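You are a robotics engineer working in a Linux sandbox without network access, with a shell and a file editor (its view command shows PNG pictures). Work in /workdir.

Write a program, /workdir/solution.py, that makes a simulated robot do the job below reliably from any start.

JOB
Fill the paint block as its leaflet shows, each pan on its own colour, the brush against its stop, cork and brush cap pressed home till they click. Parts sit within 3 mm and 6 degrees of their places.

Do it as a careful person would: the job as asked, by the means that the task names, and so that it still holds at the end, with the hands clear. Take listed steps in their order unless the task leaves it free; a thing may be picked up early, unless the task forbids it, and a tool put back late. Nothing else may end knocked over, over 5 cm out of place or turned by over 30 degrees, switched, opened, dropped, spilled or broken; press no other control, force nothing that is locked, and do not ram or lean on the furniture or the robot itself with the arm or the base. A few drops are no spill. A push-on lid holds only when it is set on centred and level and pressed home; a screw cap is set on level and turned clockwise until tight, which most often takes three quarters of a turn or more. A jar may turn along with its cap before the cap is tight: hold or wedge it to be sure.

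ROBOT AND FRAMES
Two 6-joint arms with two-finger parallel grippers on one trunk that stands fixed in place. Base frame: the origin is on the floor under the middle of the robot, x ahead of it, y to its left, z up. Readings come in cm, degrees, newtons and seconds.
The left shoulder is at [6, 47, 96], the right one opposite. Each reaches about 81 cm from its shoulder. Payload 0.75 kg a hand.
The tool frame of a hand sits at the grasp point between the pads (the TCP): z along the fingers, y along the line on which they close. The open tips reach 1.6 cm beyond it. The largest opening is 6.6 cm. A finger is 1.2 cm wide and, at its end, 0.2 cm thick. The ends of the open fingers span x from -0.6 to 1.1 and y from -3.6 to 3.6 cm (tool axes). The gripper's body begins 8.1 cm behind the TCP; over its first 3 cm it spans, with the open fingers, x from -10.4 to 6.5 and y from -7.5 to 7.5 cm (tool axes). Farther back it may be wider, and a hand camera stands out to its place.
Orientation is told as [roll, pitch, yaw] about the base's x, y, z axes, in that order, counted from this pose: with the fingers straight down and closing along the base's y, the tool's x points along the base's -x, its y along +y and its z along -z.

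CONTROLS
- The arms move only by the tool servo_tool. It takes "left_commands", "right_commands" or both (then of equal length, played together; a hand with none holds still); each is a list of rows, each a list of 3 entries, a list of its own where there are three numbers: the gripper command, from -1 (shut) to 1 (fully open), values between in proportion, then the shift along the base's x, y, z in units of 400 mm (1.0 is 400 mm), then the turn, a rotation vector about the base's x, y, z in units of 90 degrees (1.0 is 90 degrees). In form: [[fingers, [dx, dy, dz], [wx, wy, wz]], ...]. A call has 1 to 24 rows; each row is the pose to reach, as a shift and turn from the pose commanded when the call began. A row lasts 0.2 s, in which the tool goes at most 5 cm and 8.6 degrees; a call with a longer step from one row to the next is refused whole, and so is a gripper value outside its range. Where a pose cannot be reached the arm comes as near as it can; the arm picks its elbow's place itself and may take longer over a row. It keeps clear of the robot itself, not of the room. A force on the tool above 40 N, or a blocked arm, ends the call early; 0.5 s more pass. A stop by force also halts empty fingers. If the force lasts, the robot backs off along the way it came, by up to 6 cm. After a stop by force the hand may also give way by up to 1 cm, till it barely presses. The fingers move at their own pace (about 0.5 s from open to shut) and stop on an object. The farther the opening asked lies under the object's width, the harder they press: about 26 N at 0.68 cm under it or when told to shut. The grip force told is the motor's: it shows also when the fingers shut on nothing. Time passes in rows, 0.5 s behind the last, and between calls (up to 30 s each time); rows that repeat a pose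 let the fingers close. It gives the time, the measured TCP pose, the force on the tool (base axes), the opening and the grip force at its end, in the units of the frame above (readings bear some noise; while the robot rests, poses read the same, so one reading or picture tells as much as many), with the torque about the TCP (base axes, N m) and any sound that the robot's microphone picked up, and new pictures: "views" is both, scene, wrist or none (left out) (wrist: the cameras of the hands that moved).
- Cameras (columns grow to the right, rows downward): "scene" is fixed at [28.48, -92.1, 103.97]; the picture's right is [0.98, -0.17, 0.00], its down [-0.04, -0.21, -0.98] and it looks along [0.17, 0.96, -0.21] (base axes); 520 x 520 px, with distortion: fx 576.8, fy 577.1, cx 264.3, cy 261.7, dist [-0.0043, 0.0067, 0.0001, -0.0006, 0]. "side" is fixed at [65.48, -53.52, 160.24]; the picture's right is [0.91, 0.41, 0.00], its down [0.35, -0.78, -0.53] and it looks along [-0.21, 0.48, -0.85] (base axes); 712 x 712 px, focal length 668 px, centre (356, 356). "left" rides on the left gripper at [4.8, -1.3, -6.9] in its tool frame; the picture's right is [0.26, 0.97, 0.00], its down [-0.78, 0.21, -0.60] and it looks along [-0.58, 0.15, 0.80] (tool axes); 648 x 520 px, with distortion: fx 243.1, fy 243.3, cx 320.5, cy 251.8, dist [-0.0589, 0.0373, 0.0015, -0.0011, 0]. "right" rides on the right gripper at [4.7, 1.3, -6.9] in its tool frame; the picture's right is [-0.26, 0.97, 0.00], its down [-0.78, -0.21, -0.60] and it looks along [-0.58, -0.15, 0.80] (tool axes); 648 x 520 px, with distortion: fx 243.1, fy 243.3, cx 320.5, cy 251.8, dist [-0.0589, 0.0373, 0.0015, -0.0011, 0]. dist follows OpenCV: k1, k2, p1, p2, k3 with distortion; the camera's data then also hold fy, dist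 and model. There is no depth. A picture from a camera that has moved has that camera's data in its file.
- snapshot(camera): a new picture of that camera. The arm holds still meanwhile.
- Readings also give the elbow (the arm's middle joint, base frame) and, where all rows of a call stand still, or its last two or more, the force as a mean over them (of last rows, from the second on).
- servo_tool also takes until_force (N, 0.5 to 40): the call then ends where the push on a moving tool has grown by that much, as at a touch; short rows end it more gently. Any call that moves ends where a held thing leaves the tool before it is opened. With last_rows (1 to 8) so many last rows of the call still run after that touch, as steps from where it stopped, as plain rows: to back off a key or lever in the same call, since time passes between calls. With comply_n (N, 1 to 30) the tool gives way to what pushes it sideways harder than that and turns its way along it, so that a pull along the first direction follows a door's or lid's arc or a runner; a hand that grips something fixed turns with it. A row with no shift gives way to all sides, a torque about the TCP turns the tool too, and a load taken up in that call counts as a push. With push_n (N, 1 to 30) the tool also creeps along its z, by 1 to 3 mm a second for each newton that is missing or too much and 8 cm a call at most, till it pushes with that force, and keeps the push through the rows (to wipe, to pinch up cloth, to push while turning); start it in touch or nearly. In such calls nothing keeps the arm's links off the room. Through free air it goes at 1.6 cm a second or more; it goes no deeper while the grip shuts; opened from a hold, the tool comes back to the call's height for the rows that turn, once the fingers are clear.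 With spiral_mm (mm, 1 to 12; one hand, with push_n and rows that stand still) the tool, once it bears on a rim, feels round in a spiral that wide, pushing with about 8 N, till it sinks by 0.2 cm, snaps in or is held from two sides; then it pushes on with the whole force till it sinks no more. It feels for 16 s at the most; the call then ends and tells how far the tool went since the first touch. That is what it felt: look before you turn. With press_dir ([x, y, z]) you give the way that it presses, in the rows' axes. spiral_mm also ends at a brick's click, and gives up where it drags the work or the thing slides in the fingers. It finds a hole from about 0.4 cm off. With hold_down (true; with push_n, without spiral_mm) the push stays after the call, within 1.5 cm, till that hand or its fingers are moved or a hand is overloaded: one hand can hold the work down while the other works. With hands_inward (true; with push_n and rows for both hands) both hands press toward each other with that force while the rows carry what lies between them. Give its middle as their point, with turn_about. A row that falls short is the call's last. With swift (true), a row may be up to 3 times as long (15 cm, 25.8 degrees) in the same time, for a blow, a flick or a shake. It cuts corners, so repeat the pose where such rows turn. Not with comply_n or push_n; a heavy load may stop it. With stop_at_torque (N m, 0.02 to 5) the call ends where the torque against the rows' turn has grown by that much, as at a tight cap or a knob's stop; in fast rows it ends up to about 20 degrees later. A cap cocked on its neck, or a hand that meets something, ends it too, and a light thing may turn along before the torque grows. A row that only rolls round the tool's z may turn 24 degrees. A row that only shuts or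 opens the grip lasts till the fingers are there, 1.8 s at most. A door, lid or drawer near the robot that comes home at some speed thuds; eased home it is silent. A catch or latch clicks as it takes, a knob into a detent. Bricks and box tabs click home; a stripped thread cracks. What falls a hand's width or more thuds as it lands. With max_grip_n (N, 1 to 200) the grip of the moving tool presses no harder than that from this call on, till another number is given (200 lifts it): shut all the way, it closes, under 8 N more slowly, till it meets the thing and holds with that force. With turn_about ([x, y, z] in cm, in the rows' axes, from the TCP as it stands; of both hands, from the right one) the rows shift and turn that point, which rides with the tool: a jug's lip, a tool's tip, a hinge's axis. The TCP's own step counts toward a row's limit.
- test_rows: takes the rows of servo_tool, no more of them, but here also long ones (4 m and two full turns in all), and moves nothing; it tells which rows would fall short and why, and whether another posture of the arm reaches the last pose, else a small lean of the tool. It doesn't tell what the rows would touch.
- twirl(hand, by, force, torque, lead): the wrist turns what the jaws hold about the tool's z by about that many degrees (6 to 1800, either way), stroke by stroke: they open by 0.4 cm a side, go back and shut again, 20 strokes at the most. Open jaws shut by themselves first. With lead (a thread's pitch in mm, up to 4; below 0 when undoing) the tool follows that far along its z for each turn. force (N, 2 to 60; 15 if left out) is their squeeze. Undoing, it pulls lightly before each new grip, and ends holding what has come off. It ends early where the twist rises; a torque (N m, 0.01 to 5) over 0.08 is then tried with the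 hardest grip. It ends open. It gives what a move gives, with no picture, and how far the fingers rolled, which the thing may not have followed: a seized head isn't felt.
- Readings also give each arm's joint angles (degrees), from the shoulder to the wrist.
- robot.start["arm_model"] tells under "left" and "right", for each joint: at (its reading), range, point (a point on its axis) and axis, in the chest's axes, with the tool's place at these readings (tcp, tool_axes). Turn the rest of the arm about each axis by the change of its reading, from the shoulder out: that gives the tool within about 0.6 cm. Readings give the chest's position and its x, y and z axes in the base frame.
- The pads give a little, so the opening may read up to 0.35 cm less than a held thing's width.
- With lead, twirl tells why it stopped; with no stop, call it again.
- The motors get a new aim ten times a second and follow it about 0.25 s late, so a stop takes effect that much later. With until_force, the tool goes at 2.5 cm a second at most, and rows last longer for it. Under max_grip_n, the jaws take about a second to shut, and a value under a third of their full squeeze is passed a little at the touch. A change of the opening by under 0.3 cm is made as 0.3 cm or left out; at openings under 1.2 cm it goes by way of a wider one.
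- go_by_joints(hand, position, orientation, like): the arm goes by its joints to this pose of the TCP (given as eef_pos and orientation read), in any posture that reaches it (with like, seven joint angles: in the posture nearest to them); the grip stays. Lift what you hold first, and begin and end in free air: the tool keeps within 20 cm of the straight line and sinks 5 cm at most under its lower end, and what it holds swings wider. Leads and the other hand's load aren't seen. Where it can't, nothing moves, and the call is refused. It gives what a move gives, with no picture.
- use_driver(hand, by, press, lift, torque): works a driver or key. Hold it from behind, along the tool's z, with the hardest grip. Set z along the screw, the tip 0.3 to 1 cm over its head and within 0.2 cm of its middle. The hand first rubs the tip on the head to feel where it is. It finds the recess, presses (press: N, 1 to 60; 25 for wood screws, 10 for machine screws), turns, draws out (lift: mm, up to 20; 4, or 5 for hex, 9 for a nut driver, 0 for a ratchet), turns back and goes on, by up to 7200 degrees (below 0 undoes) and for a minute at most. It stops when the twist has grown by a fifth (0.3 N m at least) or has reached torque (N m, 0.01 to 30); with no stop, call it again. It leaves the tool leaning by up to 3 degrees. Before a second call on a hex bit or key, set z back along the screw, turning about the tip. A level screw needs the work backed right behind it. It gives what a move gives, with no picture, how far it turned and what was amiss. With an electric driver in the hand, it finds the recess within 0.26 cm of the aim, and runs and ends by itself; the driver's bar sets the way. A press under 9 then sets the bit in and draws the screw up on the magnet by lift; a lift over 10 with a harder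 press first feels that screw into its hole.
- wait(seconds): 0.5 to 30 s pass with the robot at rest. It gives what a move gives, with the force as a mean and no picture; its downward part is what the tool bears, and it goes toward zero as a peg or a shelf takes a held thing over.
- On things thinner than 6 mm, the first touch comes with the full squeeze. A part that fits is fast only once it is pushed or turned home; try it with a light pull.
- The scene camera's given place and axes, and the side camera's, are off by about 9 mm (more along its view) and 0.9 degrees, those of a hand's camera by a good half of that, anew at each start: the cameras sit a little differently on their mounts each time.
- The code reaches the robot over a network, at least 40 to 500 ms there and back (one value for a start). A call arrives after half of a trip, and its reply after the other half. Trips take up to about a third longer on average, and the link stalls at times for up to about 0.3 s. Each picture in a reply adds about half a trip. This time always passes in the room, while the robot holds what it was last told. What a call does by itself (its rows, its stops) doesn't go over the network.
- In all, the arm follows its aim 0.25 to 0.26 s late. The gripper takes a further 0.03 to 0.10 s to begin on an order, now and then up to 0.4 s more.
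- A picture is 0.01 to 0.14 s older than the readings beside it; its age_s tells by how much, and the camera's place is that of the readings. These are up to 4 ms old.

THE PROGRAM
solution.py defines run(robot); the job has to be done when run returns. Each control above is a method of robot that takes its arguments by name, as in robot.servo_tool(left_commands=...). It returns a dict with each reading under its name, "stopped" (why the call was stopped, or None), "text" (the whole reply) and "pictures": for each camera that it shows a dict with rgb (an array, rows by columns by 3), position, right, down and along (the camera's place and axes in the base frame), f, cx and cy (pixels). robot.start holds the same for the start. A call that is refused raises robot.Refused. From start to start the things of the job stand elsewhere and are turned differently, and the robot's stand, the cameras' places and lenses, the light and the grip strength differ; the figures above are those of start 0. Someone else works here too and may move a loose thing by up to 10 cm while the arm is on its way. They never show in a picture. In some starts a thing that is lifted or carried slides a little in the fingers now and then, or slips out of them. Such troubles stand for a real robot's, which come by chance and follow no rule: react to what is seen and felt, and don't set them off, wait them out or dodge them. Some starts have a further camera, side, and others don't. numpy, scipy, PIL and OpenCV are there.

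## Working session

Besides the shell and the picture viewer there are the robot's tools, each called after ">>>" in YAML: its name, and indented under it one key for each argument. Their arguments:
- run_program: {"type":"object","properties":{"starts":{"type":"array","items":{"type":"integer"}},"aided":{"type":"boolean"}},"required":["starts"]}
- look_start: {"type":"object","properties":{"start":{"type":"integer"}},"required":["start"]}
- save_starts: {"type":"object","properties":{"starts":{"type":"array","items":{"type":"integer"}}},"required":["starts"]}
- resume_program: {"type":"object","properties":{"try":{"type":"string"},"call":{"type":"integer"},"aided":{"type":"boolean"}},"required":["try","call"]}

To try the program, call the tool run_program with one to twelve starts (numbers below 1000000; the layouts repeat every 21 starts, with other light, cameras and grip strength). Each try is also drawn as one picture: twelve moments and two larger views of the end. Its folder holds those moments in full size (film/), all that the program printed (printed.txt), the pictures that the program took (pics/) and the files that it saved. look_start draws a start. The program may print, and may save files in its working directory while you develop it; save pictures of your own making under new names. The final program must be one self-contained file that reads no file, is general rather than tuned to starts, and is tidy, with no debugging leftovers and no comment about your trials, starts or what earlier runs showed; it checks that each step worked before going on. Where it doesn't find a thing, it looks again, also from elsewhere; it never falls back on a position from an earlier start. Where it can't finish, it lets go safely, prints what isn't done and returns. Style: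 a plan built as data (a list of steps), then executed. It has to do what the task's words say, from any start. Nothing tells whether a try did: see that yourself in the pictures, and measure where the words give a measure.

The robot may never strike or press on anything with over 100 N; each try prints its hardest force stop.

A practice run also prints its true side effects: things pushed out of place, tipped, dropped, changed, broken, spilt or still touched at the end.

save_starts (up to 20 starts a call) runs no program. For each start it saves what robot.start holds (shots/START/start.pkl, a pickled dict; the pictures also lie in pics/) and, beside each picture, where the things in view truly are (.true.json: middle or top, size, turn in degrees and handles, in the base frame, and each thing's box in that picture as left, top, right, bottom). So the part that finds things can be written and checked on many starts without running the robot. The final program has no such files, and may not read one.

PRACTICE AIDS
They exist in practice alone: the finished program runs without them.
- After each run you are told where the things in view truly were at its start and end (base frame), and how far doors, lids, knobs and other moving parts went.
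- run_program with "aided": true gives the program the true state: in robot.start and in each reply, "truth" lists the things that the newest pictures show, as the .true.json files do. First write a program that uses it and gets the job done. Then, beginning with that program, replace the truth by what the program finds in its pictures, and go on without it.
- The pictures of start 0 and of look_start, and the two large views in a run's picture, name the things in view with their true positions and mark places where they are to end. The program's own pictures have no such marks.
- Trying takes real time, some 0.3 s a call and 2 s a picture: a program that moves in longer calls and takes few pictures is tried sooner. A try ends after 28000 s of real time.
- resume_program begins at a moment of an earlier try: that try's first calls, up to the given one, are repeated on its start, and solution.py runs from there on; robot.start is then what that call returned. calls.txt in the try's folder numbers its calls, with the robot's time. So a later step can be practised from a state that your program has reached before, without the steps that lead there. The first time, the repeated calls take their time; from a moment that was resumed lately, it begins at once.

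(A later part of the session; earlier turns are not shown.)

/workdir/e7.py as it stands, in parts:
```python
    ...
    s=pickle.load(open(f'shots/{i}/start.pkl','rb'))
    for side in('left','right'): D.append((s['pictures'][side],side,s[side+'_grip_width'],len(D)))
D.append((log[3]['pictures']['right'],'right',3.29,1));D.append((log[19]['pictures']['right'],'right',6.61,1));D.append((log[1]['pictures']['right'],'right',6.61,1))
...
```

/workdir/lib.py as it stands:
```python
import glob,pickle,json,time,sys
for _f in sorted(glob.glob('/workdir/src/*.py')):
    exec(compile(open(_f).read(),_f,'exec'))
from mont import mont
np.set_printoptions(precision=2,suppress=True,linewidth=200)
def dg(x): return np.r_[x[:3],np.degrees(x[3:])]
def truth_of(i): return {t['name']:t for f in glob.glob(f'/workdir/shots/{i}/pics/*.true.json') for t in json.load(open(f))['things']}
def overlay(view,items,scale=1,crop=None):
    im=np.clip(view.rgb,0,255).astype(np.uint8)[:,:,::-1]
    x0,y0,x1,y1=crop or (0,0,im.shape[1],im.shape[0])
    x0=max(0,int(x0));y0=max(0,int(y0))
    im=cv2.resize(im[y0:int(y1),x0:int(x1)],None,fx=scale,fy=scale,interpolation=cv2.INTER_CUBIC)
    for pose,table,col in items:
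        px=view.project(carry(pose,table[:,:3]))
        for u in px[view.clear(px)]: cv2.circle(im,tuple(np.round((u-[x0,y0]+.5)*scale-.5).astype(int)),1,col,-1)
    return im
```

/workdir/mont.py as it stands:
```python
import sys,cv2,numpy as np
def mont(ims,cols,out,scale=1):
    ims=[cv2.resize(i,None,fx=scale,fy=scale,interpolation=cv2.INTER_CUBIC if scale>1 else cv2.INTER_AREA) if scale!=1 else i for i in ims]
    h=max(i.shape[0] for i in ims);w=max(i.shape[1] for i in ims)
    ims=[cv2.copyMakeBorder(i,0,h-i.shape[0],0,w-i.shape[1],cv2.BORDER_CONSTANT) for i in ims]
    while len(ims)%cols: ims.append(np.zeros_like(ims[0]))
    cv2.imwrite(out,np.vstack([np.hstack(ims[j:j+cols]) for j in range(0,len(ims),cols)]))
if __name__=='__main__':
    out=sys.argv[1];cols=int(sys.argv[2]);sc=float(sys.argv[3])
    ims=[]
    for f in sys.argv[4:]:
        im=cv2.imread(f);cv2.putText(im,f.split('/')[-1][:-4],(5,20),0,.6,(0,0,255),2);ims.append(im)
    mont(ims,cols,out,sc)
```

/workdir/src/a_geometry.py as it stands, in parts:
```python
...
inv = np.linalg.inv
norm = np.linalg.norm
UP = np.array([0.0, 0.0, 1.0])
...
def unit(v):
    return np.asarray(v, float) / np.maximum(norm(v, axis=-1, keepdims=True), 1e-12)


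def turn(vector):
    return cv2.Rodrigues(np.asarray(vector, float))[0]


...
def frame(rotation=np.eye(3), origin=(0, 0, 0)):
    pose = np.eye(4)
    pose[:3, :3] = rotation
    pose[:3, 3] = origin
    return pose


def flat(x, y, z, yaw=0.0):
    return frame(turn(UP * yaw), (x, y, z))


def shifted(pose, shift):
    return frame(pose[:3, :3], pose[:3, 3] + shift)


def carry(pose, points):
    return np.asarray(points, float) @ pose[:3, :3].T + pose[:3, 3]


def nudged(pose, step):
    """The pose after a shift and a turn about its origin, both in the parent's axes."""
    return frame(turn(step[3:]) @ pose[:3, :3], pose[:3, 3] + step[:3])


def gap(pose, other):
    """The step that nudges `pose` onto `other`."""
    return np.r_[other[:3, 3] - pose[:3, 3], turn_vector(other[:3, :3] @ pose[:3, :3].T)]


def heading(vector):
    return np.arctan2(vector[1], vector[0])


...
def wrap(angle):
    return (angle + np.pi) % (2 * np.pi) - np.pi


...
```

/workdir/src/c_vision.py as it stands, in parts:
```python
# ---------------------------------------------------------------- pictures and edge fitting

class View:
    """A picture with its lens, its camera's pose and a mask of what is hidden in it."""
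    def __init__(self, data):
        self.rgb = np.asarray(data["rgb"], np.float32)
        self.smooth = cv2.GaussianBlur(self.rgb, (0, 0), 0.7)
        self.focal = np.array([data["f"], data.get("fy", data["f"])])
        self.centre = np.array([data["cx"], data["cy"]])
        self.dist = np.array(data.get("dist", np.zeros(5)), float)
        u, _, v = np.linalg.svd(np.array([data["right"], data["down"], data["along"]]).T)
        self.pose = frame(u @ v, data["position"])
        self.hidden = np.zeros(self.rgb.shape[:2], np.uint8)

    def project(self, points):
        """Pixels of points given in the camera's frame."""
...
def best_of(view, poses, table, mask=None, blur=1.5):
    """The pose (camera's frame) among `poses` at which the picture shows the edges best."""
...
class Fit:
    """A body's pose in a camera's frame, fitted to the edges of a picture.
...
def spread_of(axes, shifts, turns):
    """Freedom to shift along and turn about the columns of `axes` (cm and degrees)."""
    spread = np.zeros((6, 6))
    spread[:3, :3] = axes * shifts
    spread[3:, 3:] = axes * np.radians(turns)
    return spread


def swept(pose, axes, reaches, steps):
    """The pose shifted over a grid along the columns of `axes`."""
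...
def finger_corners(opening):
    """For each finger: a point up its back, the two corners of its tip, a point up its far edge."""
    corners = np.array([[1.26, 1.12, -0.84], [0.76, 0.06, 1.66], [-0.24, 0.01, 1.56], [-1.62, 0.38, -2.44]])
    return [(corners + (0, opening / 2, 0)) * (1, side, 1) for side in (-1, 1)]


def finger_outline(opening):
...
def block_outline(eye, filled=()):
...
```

View /workdir/my/a.png

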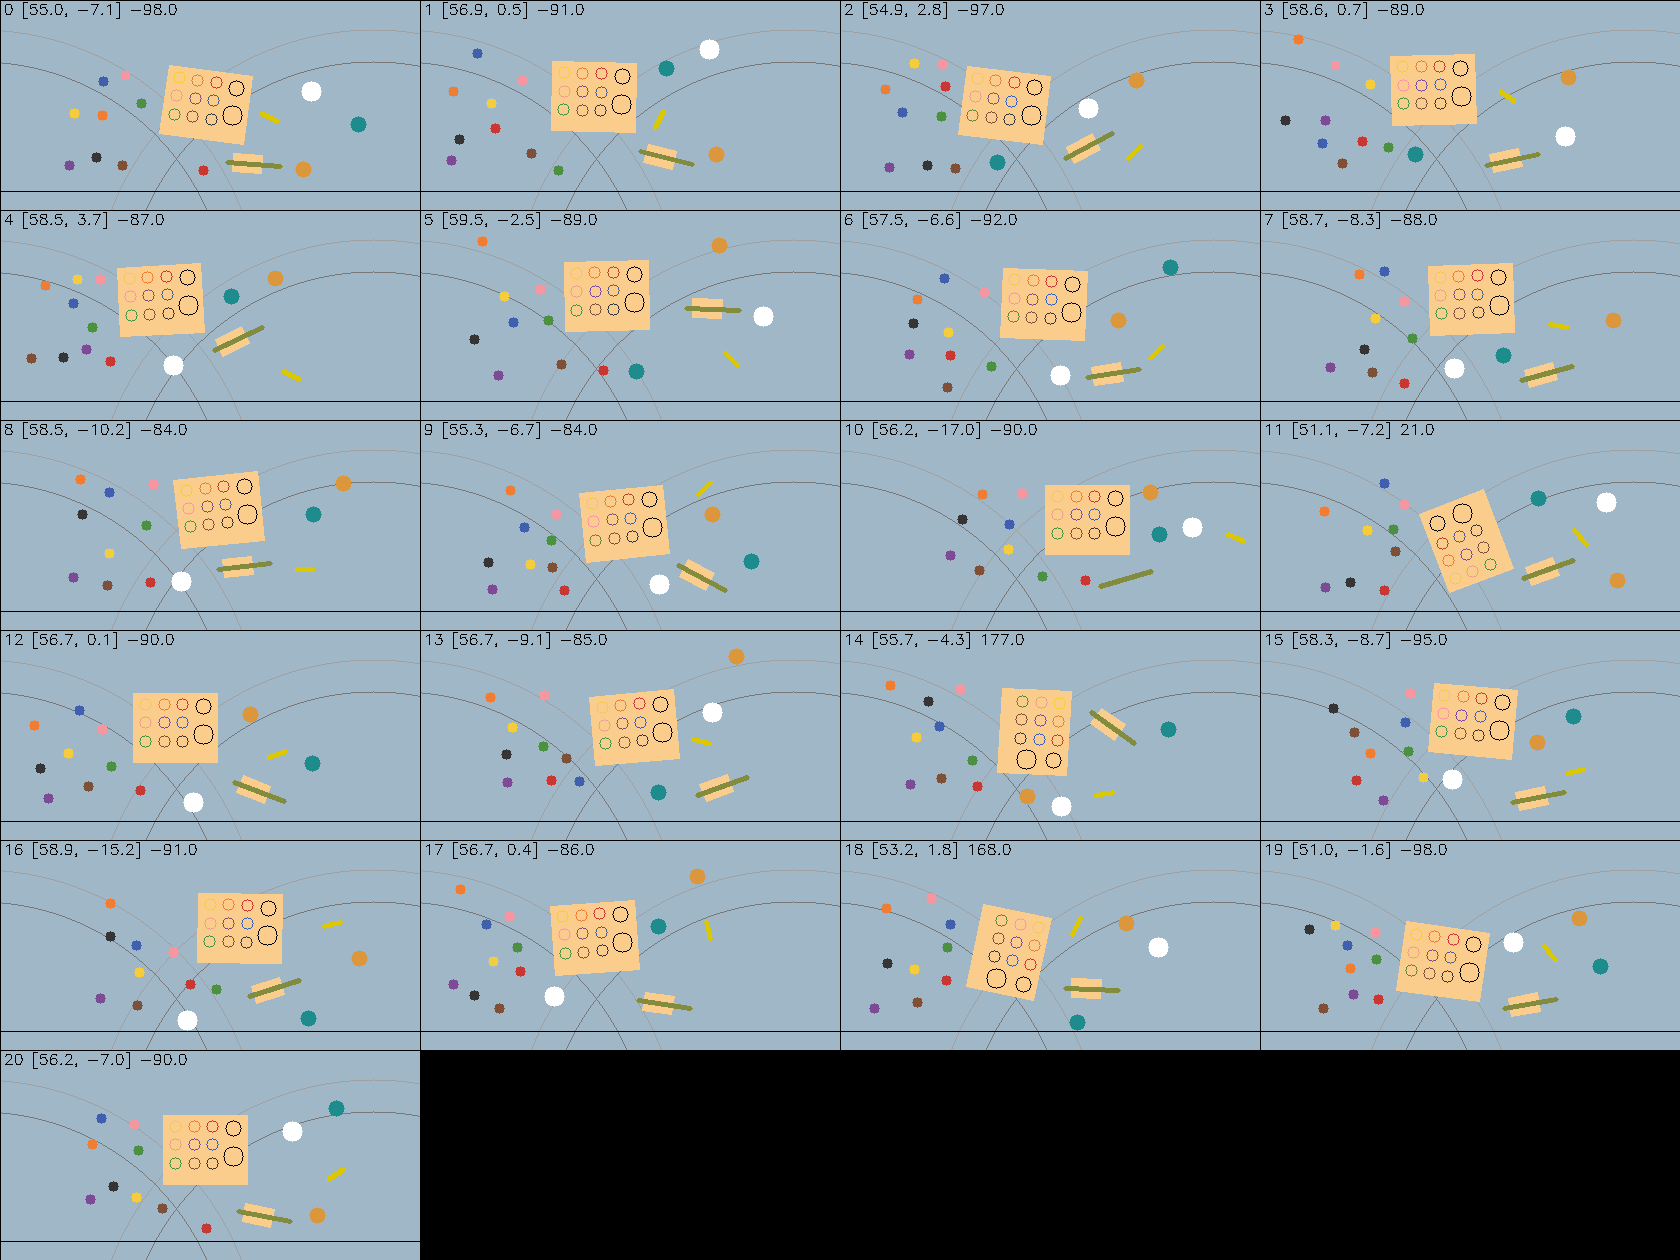

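```bash
cd /workdir && cat > src/d_arm.py <<'EOF'
# ---------------------------------------------------------------- the arms

JOINTS = [0, 1, 3, 4, 5, 6]
FINGERS_DOWN = np.diag([-1.0, 1.0, -1.0])
PLAY = np.radians([0.15, 0.85, 0.5, 0.3, 0.4, 0.3])     # half of each joint's friction band
SAG = np.radians([0.0, -0.15, -1.2, 0.0, 0.0, 0.0])     # where the middle of that band usually lies
REACH = 59.6                                            # from the shoulder to the wrist
WRIST = np.array([0.0, 0.0, -20.0])                     # in the tool's frame
OPEN = 6.6


class Trouble(Exception):
    """A step did not come out as meant."""


class Chain:
    """An arm's kinematics as its motors read them."""

    def __init__(self, start, side):
        model = start["arm_model"][side]
        chest = frame(np.array(start["chest axes"]).T, start["chest position"])
        self.home = np.radians(model["at"])[JOINTS]
        self.range = np.radians(model["range"])[JOINTS]
        self.points = carry(chest, model["point"])[JOINTS]
        self.axes = unit(np.array(model["axis"])[JOINTS] @ chest[:3, :3].T)
        self.tool = chest @ frame(upright(np.array(model["tool_axes"]).T), model["tcp"])
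        self.shoulder = self.points[1]

    def links(self, joints):
        links = [np.eye(4)]
        for axis, point, angle in zip(self.axes, self.points, joints - self.home):
            rotation = turn(axis * angle)
            links.append(links[-1] @ frame(rotation, point - rotation @ point))
        return np.array(links)

    def pose(self, joints):
        return self.links(joints)[-1] @ self.tool

    def solve(self, pose, joints):
        """The joint angles near `joints` that give this pose, or None."""
        for _ in range(40):
            links = self.links(joints)
            tool = links[-1] @ self.tool
            axes = np.einsum("nij,nj->ni", links[:-1, :3, :3], self.axes)
            points = np.einsum("nij,nj->ni", links[:-1, :3, :3], self.points) + links[:-1, :3, 3]
            jacobian = np.hstack([np.cross(axes, tool[:3, 3] - points), axes]).T
            step = np.linalg.lstsq(jacobian, gap(tool, pose), rcond=None)[0]
            joints = joints + step * min(1.0, 0.3 / max(abs(step).max(), 1e-9))
            if abs(step).max() < 1e-4:
                return joints
        return None

    def posture(self, pose):
        """The elbow-up joint angles for a pose, or None."""
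        bearing = heading(carry(pose, WRIST) - self.shoulder)
        roll = wrap(bearing + np.pi / 2 - heading(pose[:3, 1]))
        joints = self.solve(pose, np.array([bearing, 0.8, 1.0, 0.0, 1.1, roll]))
        return None if joints is None else wrap(joints)

    def allows(self, joints):
        margin = np.radians(6)
        return (joints is not None and joints[4] > 2 * margin
                and ((self.range[:, 0] + margin < joints) & (joints < self.range[:, 1] - margin)).all())


class Arm:
    """One arm. Its poses are true ones: readings corrected by what its camera has shown."""

    def __init__(self, robot, side):
        self.robot, self.side = robot, side
        self.chain = Chain(robot.start, side)
        self.errors = np.zeros(18)                      # of the joints, at the tool, at the shoulder
        self.joints = self.chain.home
        self.aim = self.chain.home
        self.sag = SAG.copy()
        self.width = OPEN
        self.reply = robot.start
        self.drawn_mount = inv(self.chain.tool) @ View(robot.start["pictures"][side]).pose
        self.mount = self.drawn_mount

    def reading(self, name):
        return self.reply[f"{self.side}_{name}"]

    def footing(self, errors):
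        shoulder = frame(origin=self.chain.shoulder)
        return nudged(shoulder, errors[12:]) @ inv(shoulder)

    def pose_at(self, joints, errors=None):
        errors = self.errors if errors is None else errors
        return self.footing(errors) @ self.chain.pose(joints + errors[:6]) @ nudged(np.eye(4), errors[6:12])

    @property
    def pose(self):
        return self.pose_at(self.joints)

    def joints_for(self, pose, near=None):
        """Readings at which the tool truly has this pose, or None."""
        bare = inv(self.footing(self.errors)) @ pose @ inv(nudged(np.eye(4), self.errors[6:12]))
        if norm(carry(bare, WRIST) - self.chain.shoulder) > REACH + 0.7:
            return None
        joints = self.chain.posture(bare) if near is None else self.chain.solve(bare, near + self.errors[:6])
        return joints - self.errors[:6] if self.chain.allows(joints) else None

    def stretch(self, poses):
        """How far the wrist is from the shoulder at these poses."""
        wrist = inv(nudged(np.eye(4), self.errors[6:12])) @ np.r_[WRIST, 1]
        return norm((poses @ wrist)[..., :3] - self.chain.shoulder - self.errors[12:15], axis=-1)

    def line(self, goal, step=2.5):
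        """Joint angles along a straight line to the goal."""
        start, path = self.pose, [self.joints]
        whole = gap(start, goal)
        count = int(np.ceil(max(norm(whole[:3]) / step, norm(whole[3:]) / (0.04 * step), 1)))
        for k in range(1, count + 1):
            path.append(self.joints_for(nudged(start, whole * k / count), path[-1]))
            if path[-1] is None:
                raise Trouble(f"the {self.side} arm can't reach there")
        return path[1:]

    def rows(self, path):
        """Aims that lead each joint by its friction, so that the arm itself keeps to the path."""
        aims, joints, lead = [self.aim], self.joints, self.aim - self.joints
        for goal in path:
            moves = abs(goal - joints) > np.radians(0.02)
            lead = np.where(moves, self.sag + PLAY * np.sign(goal - joints), lead)
            joints = np.where(moves, goal, joints)
            last, step = aims[-1], joints + lead - aims[-1]
            way = gap(self.chain.pose(last), self.chain.pose(last + step))
            count = int(np.ceil(max(norm(way[:3]) / 4.6, norm(way[3:]) / 0.135, 1e-3)))
            aims += [last + step * k / count for k in range(1, count + 1)]
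        return aims[1:]

    def follow(self, path, rest=1, **options):
        """Runs along joint angles; tells whether the whole way was gone."""
        aims = self.rows(path)
        aims += aims[-1:] * rest
        views = options.pop("views", "none")
        for first in range(0, len(aims), 24):
            batch, origin, before = aims[first:first + 24], self.chain.pose(self.aim), self.joints
            steps = [gap(origin, self.chain.pose(aim)) for aim in batch]
            commands = [[self.width / OPEN * 2 - 1, list(s[:3] / 40), list(s[3:] / (np.pi / 2))] for s in steps]
            self.note(self.robot.servo_tool(**{f"{self.side}_commands": commands}, **options,
                                            views=views if first + 24 >= len(aims) else "none"))
            if self.reply["stopped"]:
                self.aim = self.joints + self.sag
                return False
            self.aim = batch[-1]
            if first + 24 >= len(aims):
                self.learn(self.joints - (path[-2] if len(path) > 1 else before),
                           path[-1] - (path[-2] if len(path) > 1 else before))
        return True

    def note(self, reply):
        self.reply = reply
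        rotation = Rotation.from_euler("xyz", self.reading("orientation"), degrees=True).as_matrix()
        rough = np.radians(self.reading("joint angles"))[JOINTS]
        fine = self.chain.solve(frame(rotation @ FINGERS_DOWN, self.reading("eef_pos")), rough)
        self.joints = rough if fine is None else fine

    def learn(self, moved, meant):
        """Follows the middle of each joint's friction band, which shifts with posture and load."""
        lead = self.aim - self.joints
        sliding = abs(meant) > np.radians(0.15)
        self.sag = np.where(sliding, self.sag + 0.7 * (lead - PLAY * np.sign(meant) - self.sag), self.sag)
        self.sag = np.clip(self.sag, lead - PLAY, lead + PLAY)

    def move(self, goal, step=2.5, **options):
        return self.follow(self.line(goal, step), **options)

    def grip(self, width, **options):
        self.width = width
        self.follow([self.joints], rest=3, **options)
        return self.reading("grip_width")
EOF
cat >> src/a_geometry.py <<'EOF'


def upright(matrix):
    """The rotation nearest to a matrix."""
    u, _, v = np.linalg.svd(matrix)
    return u @ v
EOF
python - <<'EOF'
import re
p='/workdir/src/c_vision.py';s=open(p).read()
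s=s.replace('''        u, _, v = np.linalg.svd(np.array([data["right"], data["down"], data["along"]]).T)
        self.pose = frame(u @ v, data["position"])''','''        self.pose = frame(upright(np.array([data["right"], data["down"], data["along"]]).T), data["position"])''')
open(p,'w').write(s)
EOF
cat > src/e_sight.py <<'EOF'
# ---------------------------------------------------------------- seeing with the hands' cameras

ERROR_SPREAD = np.r_[np.radians([1.5, 0.5, 0.5, 4, 1, 1.5]), [0.3] * 3, np.radians([0.8] * 3),
                     [0.25] * 3, np.radians([0.3] * 3)]


def find_mount(arm, view):
    """Fits the place of the hand's camera to the fingers' outline."""
    expected, table = inv(arm.drawn_mount), finger_outline(arm.reading("grip_width"))
    start = best_of(view, swept(expected, np.eye(3), [1.5, 1.5, 2.2], [0.12, 0.12, 0.25]), table)
    fit = Fit(view, lambda eye: table, expected, spread_of(np.eye(3), [0.5, 0.5, 0.7], [0.3] * 3),
              [5, 3, 2, 2], start)
    return inv(fit.pose), fit.share


def hand_view(arm):
    """The picture that came with the arm's last reply, set at its true pose, with the fingers masked."""
    view = View(arm.reply["pictures"][arm.side])
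    joints = arm.chain.solve(view.pose @ inv(arm.drawn_mount), arm.joints)
    view.joints = arm.joints if joints is None else joints
    view.pose = arm.pose_at(view.joints) @ arm.mount
    for corners in finger_corners(arm.reading("grip_width")):
        back, near, far, edge = view.project(carry(inv(arm.mount), corners))
        polygon = np.array([near + unit(back - near) * 900, near, far, far + unit(edge - far) * 900])
        cv2.fillPoly(view.hidden, [np.rint(polygon).astype(np.int32)], 1)
    view.hidden = cv2.dilate(view.hidden, np.ones((7, 7), np.uint8))
    return view


class Survey:
    """A Kalman filter over both arms' errors and the block's place (x, y, yaw)."""

    def __init__(self, arms, place):
        self.arms, self.place = arms, np.array(place, float)
        self.covariance = np.diag(np.r_[np.tile(ERROR_SPREAD, len(arms)), 3, 3, 0.2] ** 2)

    @property
    def block(self):
        return block_at(self.place)

    def loosen(self, cm):
        """The block may have been shifted by about this much."""
        self.covariance[-3:, -3:] += np.diag([cm, cm, cm / 8]) ** 2

    def update(self, arm, view, fit):
        first = 18 * self.arms.index(arm)
        used = np.r_[first:first + 18, -3:0]
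        prior = np.concatenate([a.errors for a in self.arms] + [self.place])
        noise = fit.covariance + np.diag([0.01] * 3 + [0.001] * 3) ** 2

        def miss(state):
            camera = arm.pose_at(view.joints, state[first:first + 18]) @ arm.mount
            return gap(fit.pose, inv(camera) @ block_at(state[-3:]))

        state = prior
        for _ in range(3):
            now, slopes = miss(state), np.zeros((6, len(state)))
            slopes[:, used] = np.array([(miss(state + 1e-4 * e) - now) / 1e-4 for e in np.eye(len(state))[used]]).T
            surprise = -now - slopes @ (prior - state)
            weight = inv(slopes @ self.covariance @ slopes.T + noise)
            gain = self.covariance @ slopes.T @ weight
            state = prior + gain @ surprise
        self.covariance = self.covariance - gain @ slopes @ self.covariance
        for each, errors in zip(self.arms, state[:-3].reshape(-1, 18)):
            each.errors = errors
        self.place = state[-3:]
        view.pose = arm.pose_at(view.joints) @ arm.mount
        return surprise @ weight @ surprise


def block_at(place):
    return flat(place[0], place[1], TABLE + BLOCK_HEIGHT, place[2])
EOF
cat > build.py <<'EOF'
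import sys,glob
parts=[open(f).read().rstrip('\n') for f in sorted(glob.glob('/workdir/src/*.py'))]
if len(sys.argv)>1:
    parts+= [open(f).read() for f in sys.argv[1:]]
open('/workdir/solution.py','w').write('\n\n\n'.join(parts).rstrip('\n')+'\n')
EOF
cat > xcommon.py <<'EOF'
import pickle
np.set_printoptions(precision=2,suppress=True,linewidth=200)
def dg(x): return np.r_[x[:3],np.degrees(x[3:])]
def tpose(arm,p,tilt,yaw=None,roll=0):
    az=heading(np.array(p)-arm.chain.shoulder) if yaw is None else np.radians(yaw)
    return frame(turn(UP*az)@turn([0,-np.radians(tilt),0])@FINGERS_DOWN,p)
def need(arm,p,yaw=None,D=59.0):
    for t in range(70):
        if arm.stretch(tpose(arm,p,t,yaw))<D:return t
    return 99
def goj(arm,T,**kw):
    q=arm.joints_for(T);n=int(np.ceil(np.degrees(abs(q-arm.joints).max())/4))+1
    return arm.follow([arm.joints+(q-arm.joints)*k/n for k in range(1,n+1)],**kw)
def see_block(S,arm,wide=False,filled=(),mask=None,v=None):
    v=v or hand_view(arm);e=inv(v.pose)@S.block;s0=e
    ol=lambda eye:block_outline(eye,filled)
    if wide:
        c=np.array([frame(turn(np.radians([a,b,c])))@e for a in np.arange(-8,8.1,1) for b in np.arange(-8,8.1,1) for c in (-6,-3,0,3,6)])
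        s0=best_of(v,c,ol(inv(e)[:3,3]),blur=2.5,mask=mask)
    else:
        s0=best_of(v,swept(e,e[:3,:2],[1.2,1.2],[.15,.15]),ol(inv(e)[:3,3]),mask=mask)
    f=Fit(v,ol,s0,spread_of(np.eye(3),[2]*3,[5]*3),[10,8,6,4,3,2,2] if wide else [5,4,3,2,2],mask=mask)
    chi=S.update(arm,v,f) if f.share>.6 else -1
    print(arm.side,'block',round(f.share,2),f.count,'chi',round(chi,1),S.place[:2],np.degrees(S.place[2]).round(2))
    return v,f
def truth(r): return {t['name']:t for t in r.get('truth',[])}
def notes(r): return [l for l in r['text'].split('\n') if not l.startswith(('t:','left_','right_','chest','right joints','left joints','truth'))],r['stopped']
def setup(robot):
    T=truth(robot.start);b=T['paint block']
    arms=[Arm(robot,s) for s in('left','right')]
    S=Survey(arms,[*b['centre'][:2],np.radians(b['yaw'])])
    for arm,sg in zip(arms,(1,-1)):
        for k,(dx,dy,z,t) in enumerate([(-10,6,92,10),(-12,12,86,30),(-8,2,85,0),(-14,-2,88,20)]):
            p=[S.place[0]+dx,S.place[1]+sg*dy,z]
            goj(arm,tpose(arm,p,max(t,need(arm,p))),views='wrist',rest=2)
            if k==0:
                arm.mount,sh=find_mount(arm,View(arm.reply['pictures'][arm.side]));print('mount',sh,dg(gap(arm.drawn_mount,arm.mount)))
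            see_block(S,arm,wide=k<2)
        print(dg(np.r_[0,0,0,arm.errors[:6]])[3:],dg(arm.errors[6:12]),dg(arm.errors[12:]))
        goj(arm,tpose(arm,[36,sg*32,92],10))
    return T,arms,S
def settle(arm,G,n=4,tol=.03,quiet=False):
    for i in range(n):
        e=gap(arm.pose,G)
        if not quiet:print('   err',dg(e))
        if norm(e[:2])<tol and abs(e[2])<2*tol:break
        arm.move(G)
    return gap(arm.pose,G)
EOF
cat > x1.py <<'EOF'
def run(robot):
    T,(L,R),S=setup(robot)
    rng=np.random.default_rng(0)
    p=np.array([50,10,81.]);t=need(L,p)+4
    goj(L,tpose(L,p+[0,0,3],t))
    for k in range(8):
        G=tpose(L,p+rng.uniform(-.4,.4,3)+[0,0,1-k*.3],t);print('target',k)
        print('  final',dg(settle(L,G,5)),np.degrees(L.sag))
    B=S.block
    a,b=carry(B,[[*WELLS['black'][:2],0],[*WELLS['purple'][:2],0]])
    yaw=np.degrees(heading(b-a))-90;p=(a+b)/2;t=need(L,p,yaw)+1;print(yaw,t)
    G=tpose(L,p,t,yaw);G=G@frame(origin=(-.25,0,-1.6))
    L.width=6.2
    goj(L,shifted(G,UP*3),views='wrist');see_block(S,L)
    a,b=carry(S.block,[[*WELLS['black'][:2],0],[*WELLS['purple'][:2],0]]);p=(a+b)/2
    G=tpose(L,p,t,yaw)@frame(origin=(-.25,0,-1.6))
    L.move(shifted(G,UP*1),1);settle(L,shifted(G,UP*.6),3,.05)
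    L.move(shifted(G,-UP*.3),.5);print(dg(gap(L.pose,shifted(G,-UP*.3))),L.reading('contact_force'))
    print('grip',L.grip(0,views='both'),notes(L.reply),L.reading('contact_force'))
    P=L.pose
    for k in range(1,5):
        U=shifted(P,np.array([-2.5*k,0,0]));ok=L.move(U,.7)
        print(ok,dg(gap(L.pose,U)),L.reading('contact_force'),L.reading('grip_width'),notes(L.reply))
    U=nudged(U,np.array([0,0,0,0,0,.2]));L.move(U,.7,views='both');print(dg(gap(L.pose,U)),L.reading('contact_force'),L.reading('torque'),truth(L.reply).get('paint block'))
    L.grip(5.5);L.move(shifted(L.pose,UP*6),views='both');print(truth(L.reply).get('paint block'))
    # commanded pose after a touch
    p=np.array([46,20,79.]);goj(L,tpose(L,p+[0,0,6],10));L.grip(0)
    for uf in (3,6,12):
        L.move(tpose(L,p,10));settle(L,tpose(L,p,10),2,.05,True)
        a0=L.chain.pose(L.aim)
        ok=L.move(tpose(L,p-[0,0,6],10),.5,until_force=uf)
        print('touch',uf,ok,notes(L.reply),'tip',carry(L.pose,[.25,0,1.6]),L.reading('contact_force'))
        q=L.joints.copy();a1=L.chain.pose(L.aim)
        L.follow([L.joints]);print('  still',carry(L.pose,[.25,0,1.6]),L.reading('contact_force'),L.reading('mean force'))
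        sag=L.sag.copy();U=tpose(L,p,10);L.move(U,1);print('  back',dg(gap(L.pose,U)),np.degrees(sag),np.degrees(L.sag))
    L.move(shifted(L.pose,UP*10))
EOF
python build.py xcommon.py x1.py && python -c "import solution"
```

```text
(no output)
```

>>> run_program:
  starts: [3]
  aided: true

```text
start 3: the program ran to its end; ended at 142 s after 86 calls; force stops 0; side effects: none; picture: runs/005_start3/film.png
truly, at the start (base frame, cm): paint block middle [58.6, 0.7, 75.3], turned -89.0 degrees; yellow paint pan middle [59.8, 15.7, 74.8], turned -81.0 degrees; orange paint pan middle [70.7, 32.8, 74.8], turned 2.0 degrees; red paint pan middle [46.3, 17.6, 74.8], turned -179.0 degrees; pink paint pan middle [64.5, 24.1, 74.8], turned -60.0 degrees; purple paint pan middle [51.2, 26.4, 74.8], turned -25.0 degrees; blue paint pan middle [45.9, 27.1, 74.8], turned -108.0 degrees; green paint pan middle [44.8, 11.4, 74.8], turned -71.0 degrees; brown paint pan middle [41.1, 22.3, 74.8], turned 85.0 degrees; black paint pan middle [51.2, 35.9, 74.8], turned 8.0 degrees; teal water pot middle [43.3, 4.9, 76.1], turned 142.0 degrees; white mixing dish middle [47.4, -30.8, 74.9], turned 108.0 degrees; pocket brush middle [42.0, -18.1, 75.2], turned 12.0 degrees; cork stopper middle [61.5, -31.4, 75.1], turned 61.0 degrees; brass brush cap middle [57.1, -16.9, 74.6], turned -35.0 degrees; brush rest middle [41.7, -16.6, 74.6], turned -78.0 degrees
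truly, at the end (base frame, cm): paint block middle [48.2, 0.6, 75.3], turned -80.0 degrees; yellow paint pan middle [59.8, 15.7, 74.8], turned -81.0 degrees; orange paint pan middle [70.7, 32.8, 74.8], turned 2.0 degrees; red paint pan middle [46.3, 17.6, 74.8], turned -179.0 degrees; pink paint pan middle [64.5, 24.1, 74.8], turned -60.0 degrees; purple paint pan middle [51.2, 26.4, 74.8], turned -25.0 degrees; blue paint pan middle [45.9, 27.1, 74.8], turned -108.0 degrees; green paint pan middle [43.8, 12.0, 74.8], turned -90.0 degrees; brown paint pan middle [41.1, 22.3, 74.8], turned 85.0 degrees; black paint pan middle [51.2, 35.9, 74.8], turned 8.0 degrees; teal water pot middle [37.1, 4.2, 76.1], turned 134.0 degrees; white mixing dish middle [47.4, -30.8, 74.9], turned 108.0 degrees; pocket brush middle [42.0, -18.1, 75.2], turned 12.0 degrees; cork stopper middle [61.5, -31.4, 75.1], turned 61.0 degrees; brass brush cap middle [57.1, -16.9, 74.6], turned -35.0 degrees; brush rest middle [41.7, -16.6, 74.6], turned -78.0 degrees
[ 0.01  0.13 -0.01  0.1   0.2  -0.02]
[-0.21  0.   -0.17 -0.01  0.32 -0.12] [-6.2, 5.6, 0.7]
grip 3.25 ([], None) [-4.3, 4.1, 2.0]
True [-0.61 -0.55 -0.01  0.12  0.18 -0.79] [7.6, -5.4, -2.5] 3.25 ([], None)
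True [-0.15  0.02 -0.03 -0.06  0.11 -0.41] [5.5, -3.4, -2.3] 3.25 ([], None)
True [ 0.28  0.04 -0.04  0.05  0.16  0.23] [6.4, -5.6, -2.7] 3.25 ([], None)
True [-0.13  0.03 -0.03  0.    0.25  0.09] [6.0, -5.2, -2.5] 3.25 ([], None)
[ 0.59  0.31 -0.04 -0.81  0.11  1.4 ] [-2.8, 4.4, 1.3] [-0.17, 0.0, -0.22] {'name': 'paint block', 'centre': [48.2, 0.6, 75.3], 'size': [20.0, 16.4, 2.6], 'yaw': -80.0, 'tilt': 0, 'foot_top_z': [74.0, 76.6]}
{'name': 'paint block', 'centre': [48.2, 0.6, 75.3], 'size': [20.0, 16.4, 2.6], 'yaw': -80.0, 'tilt': 0, 'foot_top_z': [74.0, 76.6]}
touch 3 False (["stopped in row 9 (left hand): the force on the tool changed by as much as was asked; the commanded pose now lies on the row's line, as far along as the tool got"], "stopped in row 9 (left hand): the force on the tool changed by as much as was asked; the commanded pose now lies on the row's line, as far along as the tool got") tip [45.85 20.06 74.1 ] [-0.3, 1.1, 2.5]
  still [45.71 20.18 74.11] [-2.0, 1.4, -0.1] [-1.06, 1.21, 0.77]
  back [ 0.17  0.03  0.17 -0.52 -0.72 -0.61] [ 0.21 -0.2  -0.82 -0.71  0.44  0.51] [ 0.13 -0.62 -0.46 -0.49 -0.25  0.14]
touch 6 False (["stopped in row 9 (left hand): the force on the tool changed by as much as was asked; the commanded pose now lies on the row's line, as far along as the tool got"], "stopped in row 9 (left hand): the force on the tool changed by as much as was asked; the commanded pose now lies on the row's line, as far along as the tool got") tip [46.1  20.1  74.11] [-1.3, 0.7, 1.7]
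  still [46.09 20.1  74.12] [-1.2, 0.0, 0.3] [-1.02, 0.68, 0.19]
  back [ 0.16  0.05  0.23 -0.28 -0.4  -0.4 ] [ 0.02 -0.51 -0.65 -0.56 -0.02  0.12] [ 0.02 -0.84 -0.54 -0.41 -0.23  0.02]
touch 12 False (["stopped in row 10 (left hand): the force on the tool changed by as much as was asked; the commanded pose now lies on the row's line, as far along as the tool got"], "stopped in row 10 (left hand): the force on the tool changed by as much as was asked; the commanded pose now lies on the row's line, as far along as the tool got") tip [46.36 19.86 74.13] [-1.8, 2.0, 1.7]
  still [46.35 19.85 74.13] [-1.2, 0.1, 0.1] [-1.13, 0.75, 0.35]
  back [ 0.03 -0.1   0.15 -0.4  -0.07 -0.26] [ 0.11 -0.85 -0.65 -0.35 -0.25 -0.16] [ 0.11 -1.04 -0.65 -0.35 -0.33 -0.21]
```

```bash
cd /workdir && cat runs/005_start3/printed.txt | head -90; ls runs/005_start3/pics
```

```text
mount 0.96 [-0.05  0.05  0.48  0.36  0.12  0.02]
left block 0.98 388 chi 0.9 [58.33  0.51] -90.83
left block 0.96 355 chi 2.2 [58.37  0.87] -89.13
left block 1.0 367 chi 2.1 [58.79  1.39] -88.55
left block 0.98 359 chi 2.0 [58.83  1.39] -88.68
[-0.44  0.06 -0.35 -0.55  1.15  1.49] [ 0.18  0.12  0.02  0.11  0.25 -0.49] [-0.   -0.    0.05  0.08  0.19  0.02]
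mount 0.94 [ 0.2   0.08 -0.03 -0.17 -0.08  0.25]
right block 0.97 402 chi 8.7 [58.17  0.72] -89.48
right block 0.96 336 chi 5.8 [58.32  0.68] -89.28
right block 0.97 364 chi 3.5 [58.36  0.69] -89.23
right block 0.98 352 chi 3.1 [58.4   0.75] -89.19
[ 1.3  -0.16 -0.49 -3.52  1.27 -3.61] [ 0.05 -0.08  0.2  -0.21  0.11 -0.95] [-0.01  0.15 -0.06 -0.19  0.27  0.04]
target 0
   err [ 0.73 -0.23 -1.59 -0.6  -0.69  0.31]
   err [-0.14 -0.04  0.02  0.27  0.28 -0.16]
   err [-0.05 -0.03  0.07 -0.56 -0.19  0.1 ]
   err [-0.22  0.04  0.26 -0.    0.12 -0.08]
   err [ 0.1  -0.11  0.35 -0.14 -0.03  0.03]
  final [ 0.07  0.    0.17  0.08 -0.09  0.04] [ 0.12 -0.32 -1.62 -0.57  0.91  0.56]
target 1
   err [-0.42  0.44  0.56  0.08 -0.09  0.06]
   err [-0.19  0.15  0.   -0.    0.12  0.04]
   err [-0.1  -0.07 -0.02  0.28  0.14 -0.63]
   err [ 0.   -0.28 -0.02 -0.42 -0.05  0.03]
   err [-0.17  0.22 -0.18  0.41  0.29 -0.44]
  final [ 0.19 -0.28  0.15 -0.82 -0.49  0.12] [ 0.22 -0.69 -0.83 -0.64  0.7   0.61]
target 2
   err [ 0.66 -0.35 -0.44 -0.82 -0.49  0.38]
   err [-0.09 -0.05 -0.06  0.13  0.26  0.2 ]
   err [ 0.11  0.04 -0.06 -0.12 -0.44 -0.48]
   err [-0.11 -0.06  0.17 -0.14  0.24  0.68]
   err [ 0.33  0.01  0.07 -0.05 -0.37 -0.28]
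  final [ 0.22 -0.09  0.   -0.34 -0.25  0.19] [ 0.17 -0.38 -1.15 -0.49  0.72  0.5 ]
target 3
   err [ 0.48 -0.02 -0.73 -0.34 -0.26  0.41]
   err [-0.01  0.08 -0.01  0.29 -0.14 -0.24]
   err [ 0.02  0.05  0.19 -0.08  0.19  0.01]
   err [ 0.17  0.05 -0.03 -0.12 -0.31  0.04]
   err [-0.16  0.04 -0.02  0.19  0.48  0.21]
  final [ 0.14 -0.07 -0.02 -0.04 -0.52 -0.25] [ 0.09 -0.54 -1.08 -0.64  0.49  0.22]
target 4
   err [ 0.07 -0.69  0.27 -0.04 -0.52 -0.76]
   err [ 0.02  0.   -0.26 -0.36  0.31  0.35]
   err [-0.13  0.02  0.11  0.58 -0.13 -0.35]
   err [ 0.08 -0.22  0.14 -0.62 -0.26 -0.03]
   err [-0.01  0.12  0.1   0.34  0.49  0.2 ]
  final [ 0.31 -0.11  0.11 -0.11 -0.59 -0.07] [ 0.13 -0.25 -1.74 -0.4   0.92  0.27]
target 5
   err [-0.23  0.56 -0.34 -0.11 -0.59  0.09]
   err [-0.14  0.01 -0.03  0.07  0.19 -0.23]
   err [ 0.39 -0.04  0.05 -0.38 -0.61  0.09]
   err [-0.31  0.15 -0.36  0.4   0.69  0.67]
   err [ 0.41  0.07  0.16 -0.23 -0.88 -0.09]
  final [ 0.22  0.05  0.32 -0.26 -0.18  0.28] [-0.01 -0.42 -1.43 -0.27  0.73  0.21]
target 6
   err [ 0.32 -0.3  -0.39 -0.26 -0.18  0.07]
   err [ 0.07  0.06 -0.28  0.16 -0.3  -0.3 ]
   err [-0.05 -0.07  0.07  0.3  -0.16  0.21]
   err [-0.07 -0.2   0.01 -0.35  0.03 -0.35]
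   err [-0.03  0.13 -0.08  0.29 -0.01 -0.1 ]
  final [-0.17  0.04 -0.12 -0.08  0.32  0.25] [ 0.08 -0.37 -0.94 -0.42  0.59  0.31]
target 7
   err [-0.31  0.24  0.07 -0.08  0.32  0.31]
   err [ 0.05 -0.05  0.3  -0.12 -0.31 -0.35]
   err [-0.04 -0.08 -0.06  0.14  0.4   0.33]
   err [ 0.24 -0.05  0.02 -0.12 -0.31 -0.05]
   err [-0.27  0.19 -0.02  0.33  0.76  0.52]
  final [ 0.16 -0.08  0.22 -0.18 -0.39 -0.15] [ 0.07 -0.34 -1.37 -0.57  0.44  0.19]
-44.18950412161792 31
left block 0.95 314 chi 5.4 [58.36  0.77] -89.12
   err [-0.12 -0.31 -0.25 -0.02  0.18  0.04]
   err [ 0.11 -0.37  0.49 -0.63 -0.63  0.04]
   err [ 0.01  0.13 -0.01  0.1   0.2  -0.02]
[-0.21  0.   -0.17 -0.01  0.32 -0.12] [-6.2, 5.6, 0.7]
grip 3.25 ([], None) [-4.3, 4.1, 2.0]
True [-0.61 -0.55 -0.01  0.12  0.18 -0.79] [7.6, -5.4, -2.5] 3.25 ([], None)
True [-0.15  0.02 -0.03 -0.06  0.11 -0.41] [5.5, -3.4, -2.3] 3.25 ([], None)
True [ 0.28  0.04 -0.04  0.05  0.16  0.23] [6.4, -5.6, -2.7] 3.25 ([], None)
True [-0.13  0.03 -0.03  0.    0.25  0.09] [6.0, -5.2, -2.5] 3.25 ([], None)
[ 0.59  0.31 -0.04 -0.81  0.11  1.4 ] [-2.8, 4.4, 1.3] [-0.17, 0.0, -0.22] {'name': 'paint block', 'centre': [48.2, 0.6, 75.3], 'size': [20.0, 16.4, 2.6], 'yaw': -80.0, 'tilt': 0, 'foot_top_z': [74.0, 76.6]}
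{'name': 'paint block', 'centre': [48.2, 0.6, 75.3], 'size': [20.0, 16.4, 2.6], 'yaw': -80.0, 'tilt': 0, 'foot_top_z': [74.0, 76.6]}
touch 3 False (["stopped in row 9 (left hand): the force on the tool changed by as much as was asked; the commanded pose now lies on the row's line, as far along as the tool got"], "stopped in row 9 (left hand): the force on the tool changed by as much as was asked; the commanded pose now lies on the row's line, as far along as the tool got") tip [45.85 20.06 74.1 ] [-0.3, 1.1, 2.5]
  still [45.71 20.18 74.11] [-2.0, 1.4, -0.1] [-1.06, 1.21, 0.77]
  back [ 0.17  0.03  0.17 -0.52 -0.72 -0.61] [ 0.21 -0.2  -0.82 -0.71  0.44  0.51] [ 0.13 -0.62 -0.46 -0.49 -0.25  0.14]
touch 6 False (["stopped in row 9 (left hand): the force on the tool changed by as much as was asked; the commanded pose now lies on the row's line, as far along as the tool got"], "stopped in row 9 (left hand): the force on the tool changed by as much as was asked; the commanded pose now lies on the row's line, as far along as the tool got") tip [46.1  20.1  74.11] [-1.3, 0.7, 1.7]
  still [46.09 20.1  74.12] [-1.2, 0.0, 0.3] [-1.02, 0.68, 0.19]
  back [ 0.16  0.05  0.23 -0.28 -0.4  -0.4 ] [ 0.02 -0.51 -0.65 -0.56 -0.02  0.12] [ 0.02 -0.84 -0.54 -0.41 -0.23  0.02]
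touch 12 False (["stopped in row 10 (left hand): the force on the tool changed by as much as was asked; the commanded pose now lies on the row's line, as far along as the tool got"], "stopped in row 10 (left hand): the force on the tool changed by as much as was asked; the commanded pose now lies on the row's line, as far along as the tool got") tip [46.36 19.86 74.13] [-1.8, 2.0, 1.7]
  still [46.35 19.85 74.13] [-1.2, 0.1, 0.1] [-1.13, 0.75, 0.35]
  back [ 0.03 -0.1   0.15 -0.4  -0.07 -0.26] [ 0.11 -0.85 -0.65 -0.35 -0.25 -0.16] [ 0.11 -1.04 -0.65 -0.35 -0.33 -0.21]
000_left.json
000_left.png
000_right.json
000_right.png
000_scene.json
000_scene.png
000_side.json
000_side.png
001_left.json
001_left.png
002_left.json
002_left.png
004_left.json
004_left.png
005_left.json
005_left.png
008_right.json
008_right.png
010_right.json
010_right.png
011_right.json
011_right.png
013_right.json
013_right.png
065_left.json
065_left.png
073_left.json
073_left.png
073_scene.json
073_scene.png
079_left.json
079_left.png
079_scene.json
079_scene.png
081_left.json
081_left.png
081_scene.json
081_scene.png
```

View /workdir/runs/005_start3/film.png

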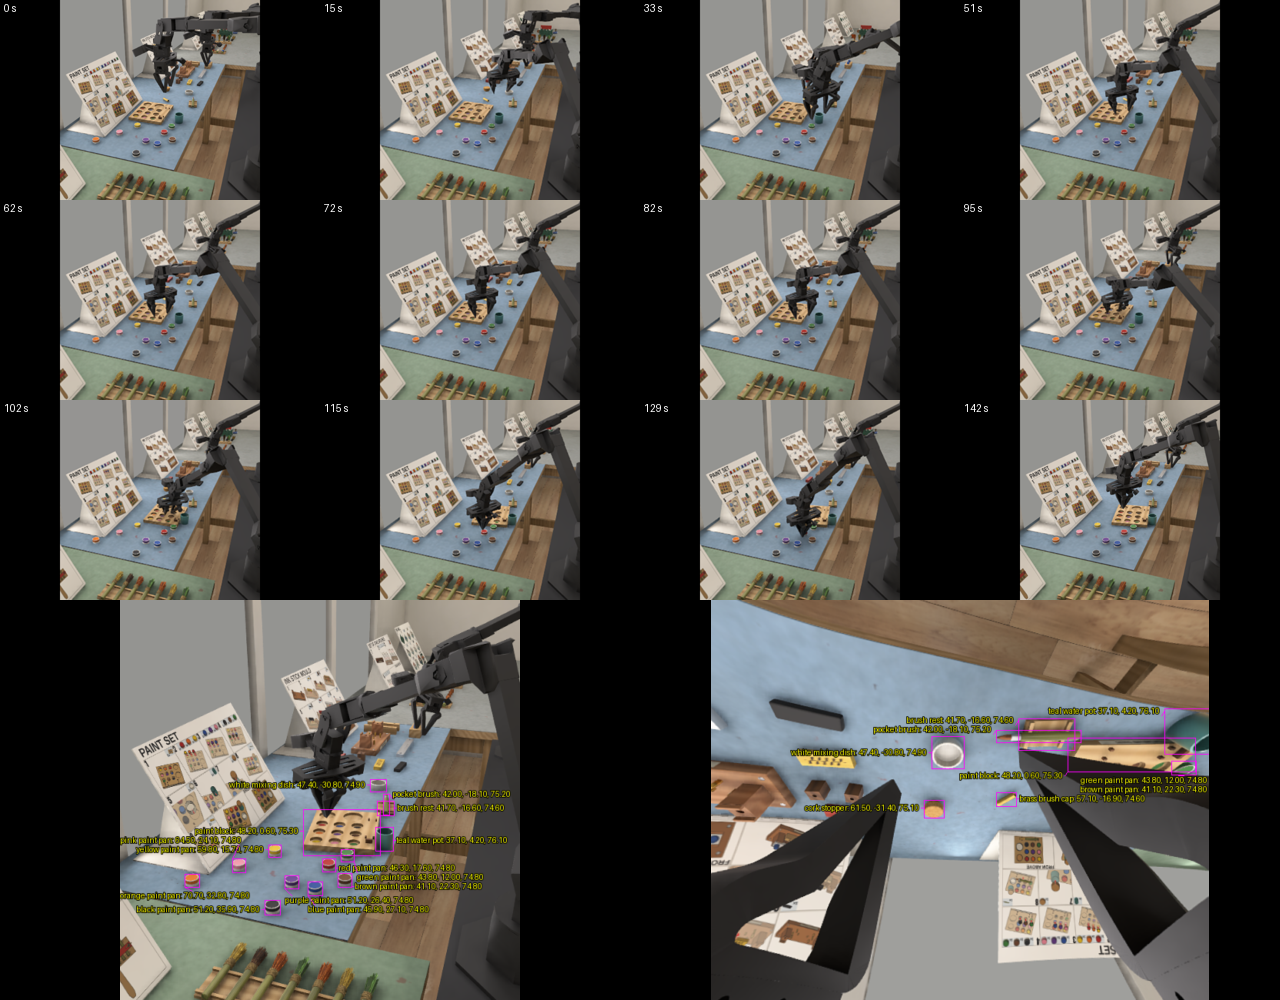

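```bash
cd /workdir && cat > v3.py <<'EOF'
from lib import *
np.set_printoptions(precision=3)
st,LOG=pickle.load(open('runs/004_start1/log.pkl','rb'))
class Rb: start=st
for side in ('left',):
    A=Arm(Rb,side);q0=None
    for s,tag,qc,r in LOG:
        if s!=side: continue
        A.note(r)
        if tag=='pose': q0=qc;continue
        print(tag,np.degrees(qc-q0),np.degrees(A.joints-q0),r[side+'_contact_force'])
EOF
python v3.py
```

```text
Traceback (most recent call last):
  File "/workdir/v3.py", line 11, in <module>
    print(tag,np.degrees(qc-q0),np.degrees(A.joints-q0),r[side+'_contact_force'])
                         ~~^~~
TypeError: unsupported operand type(s) for -: 'float' and 'NoneType'
```

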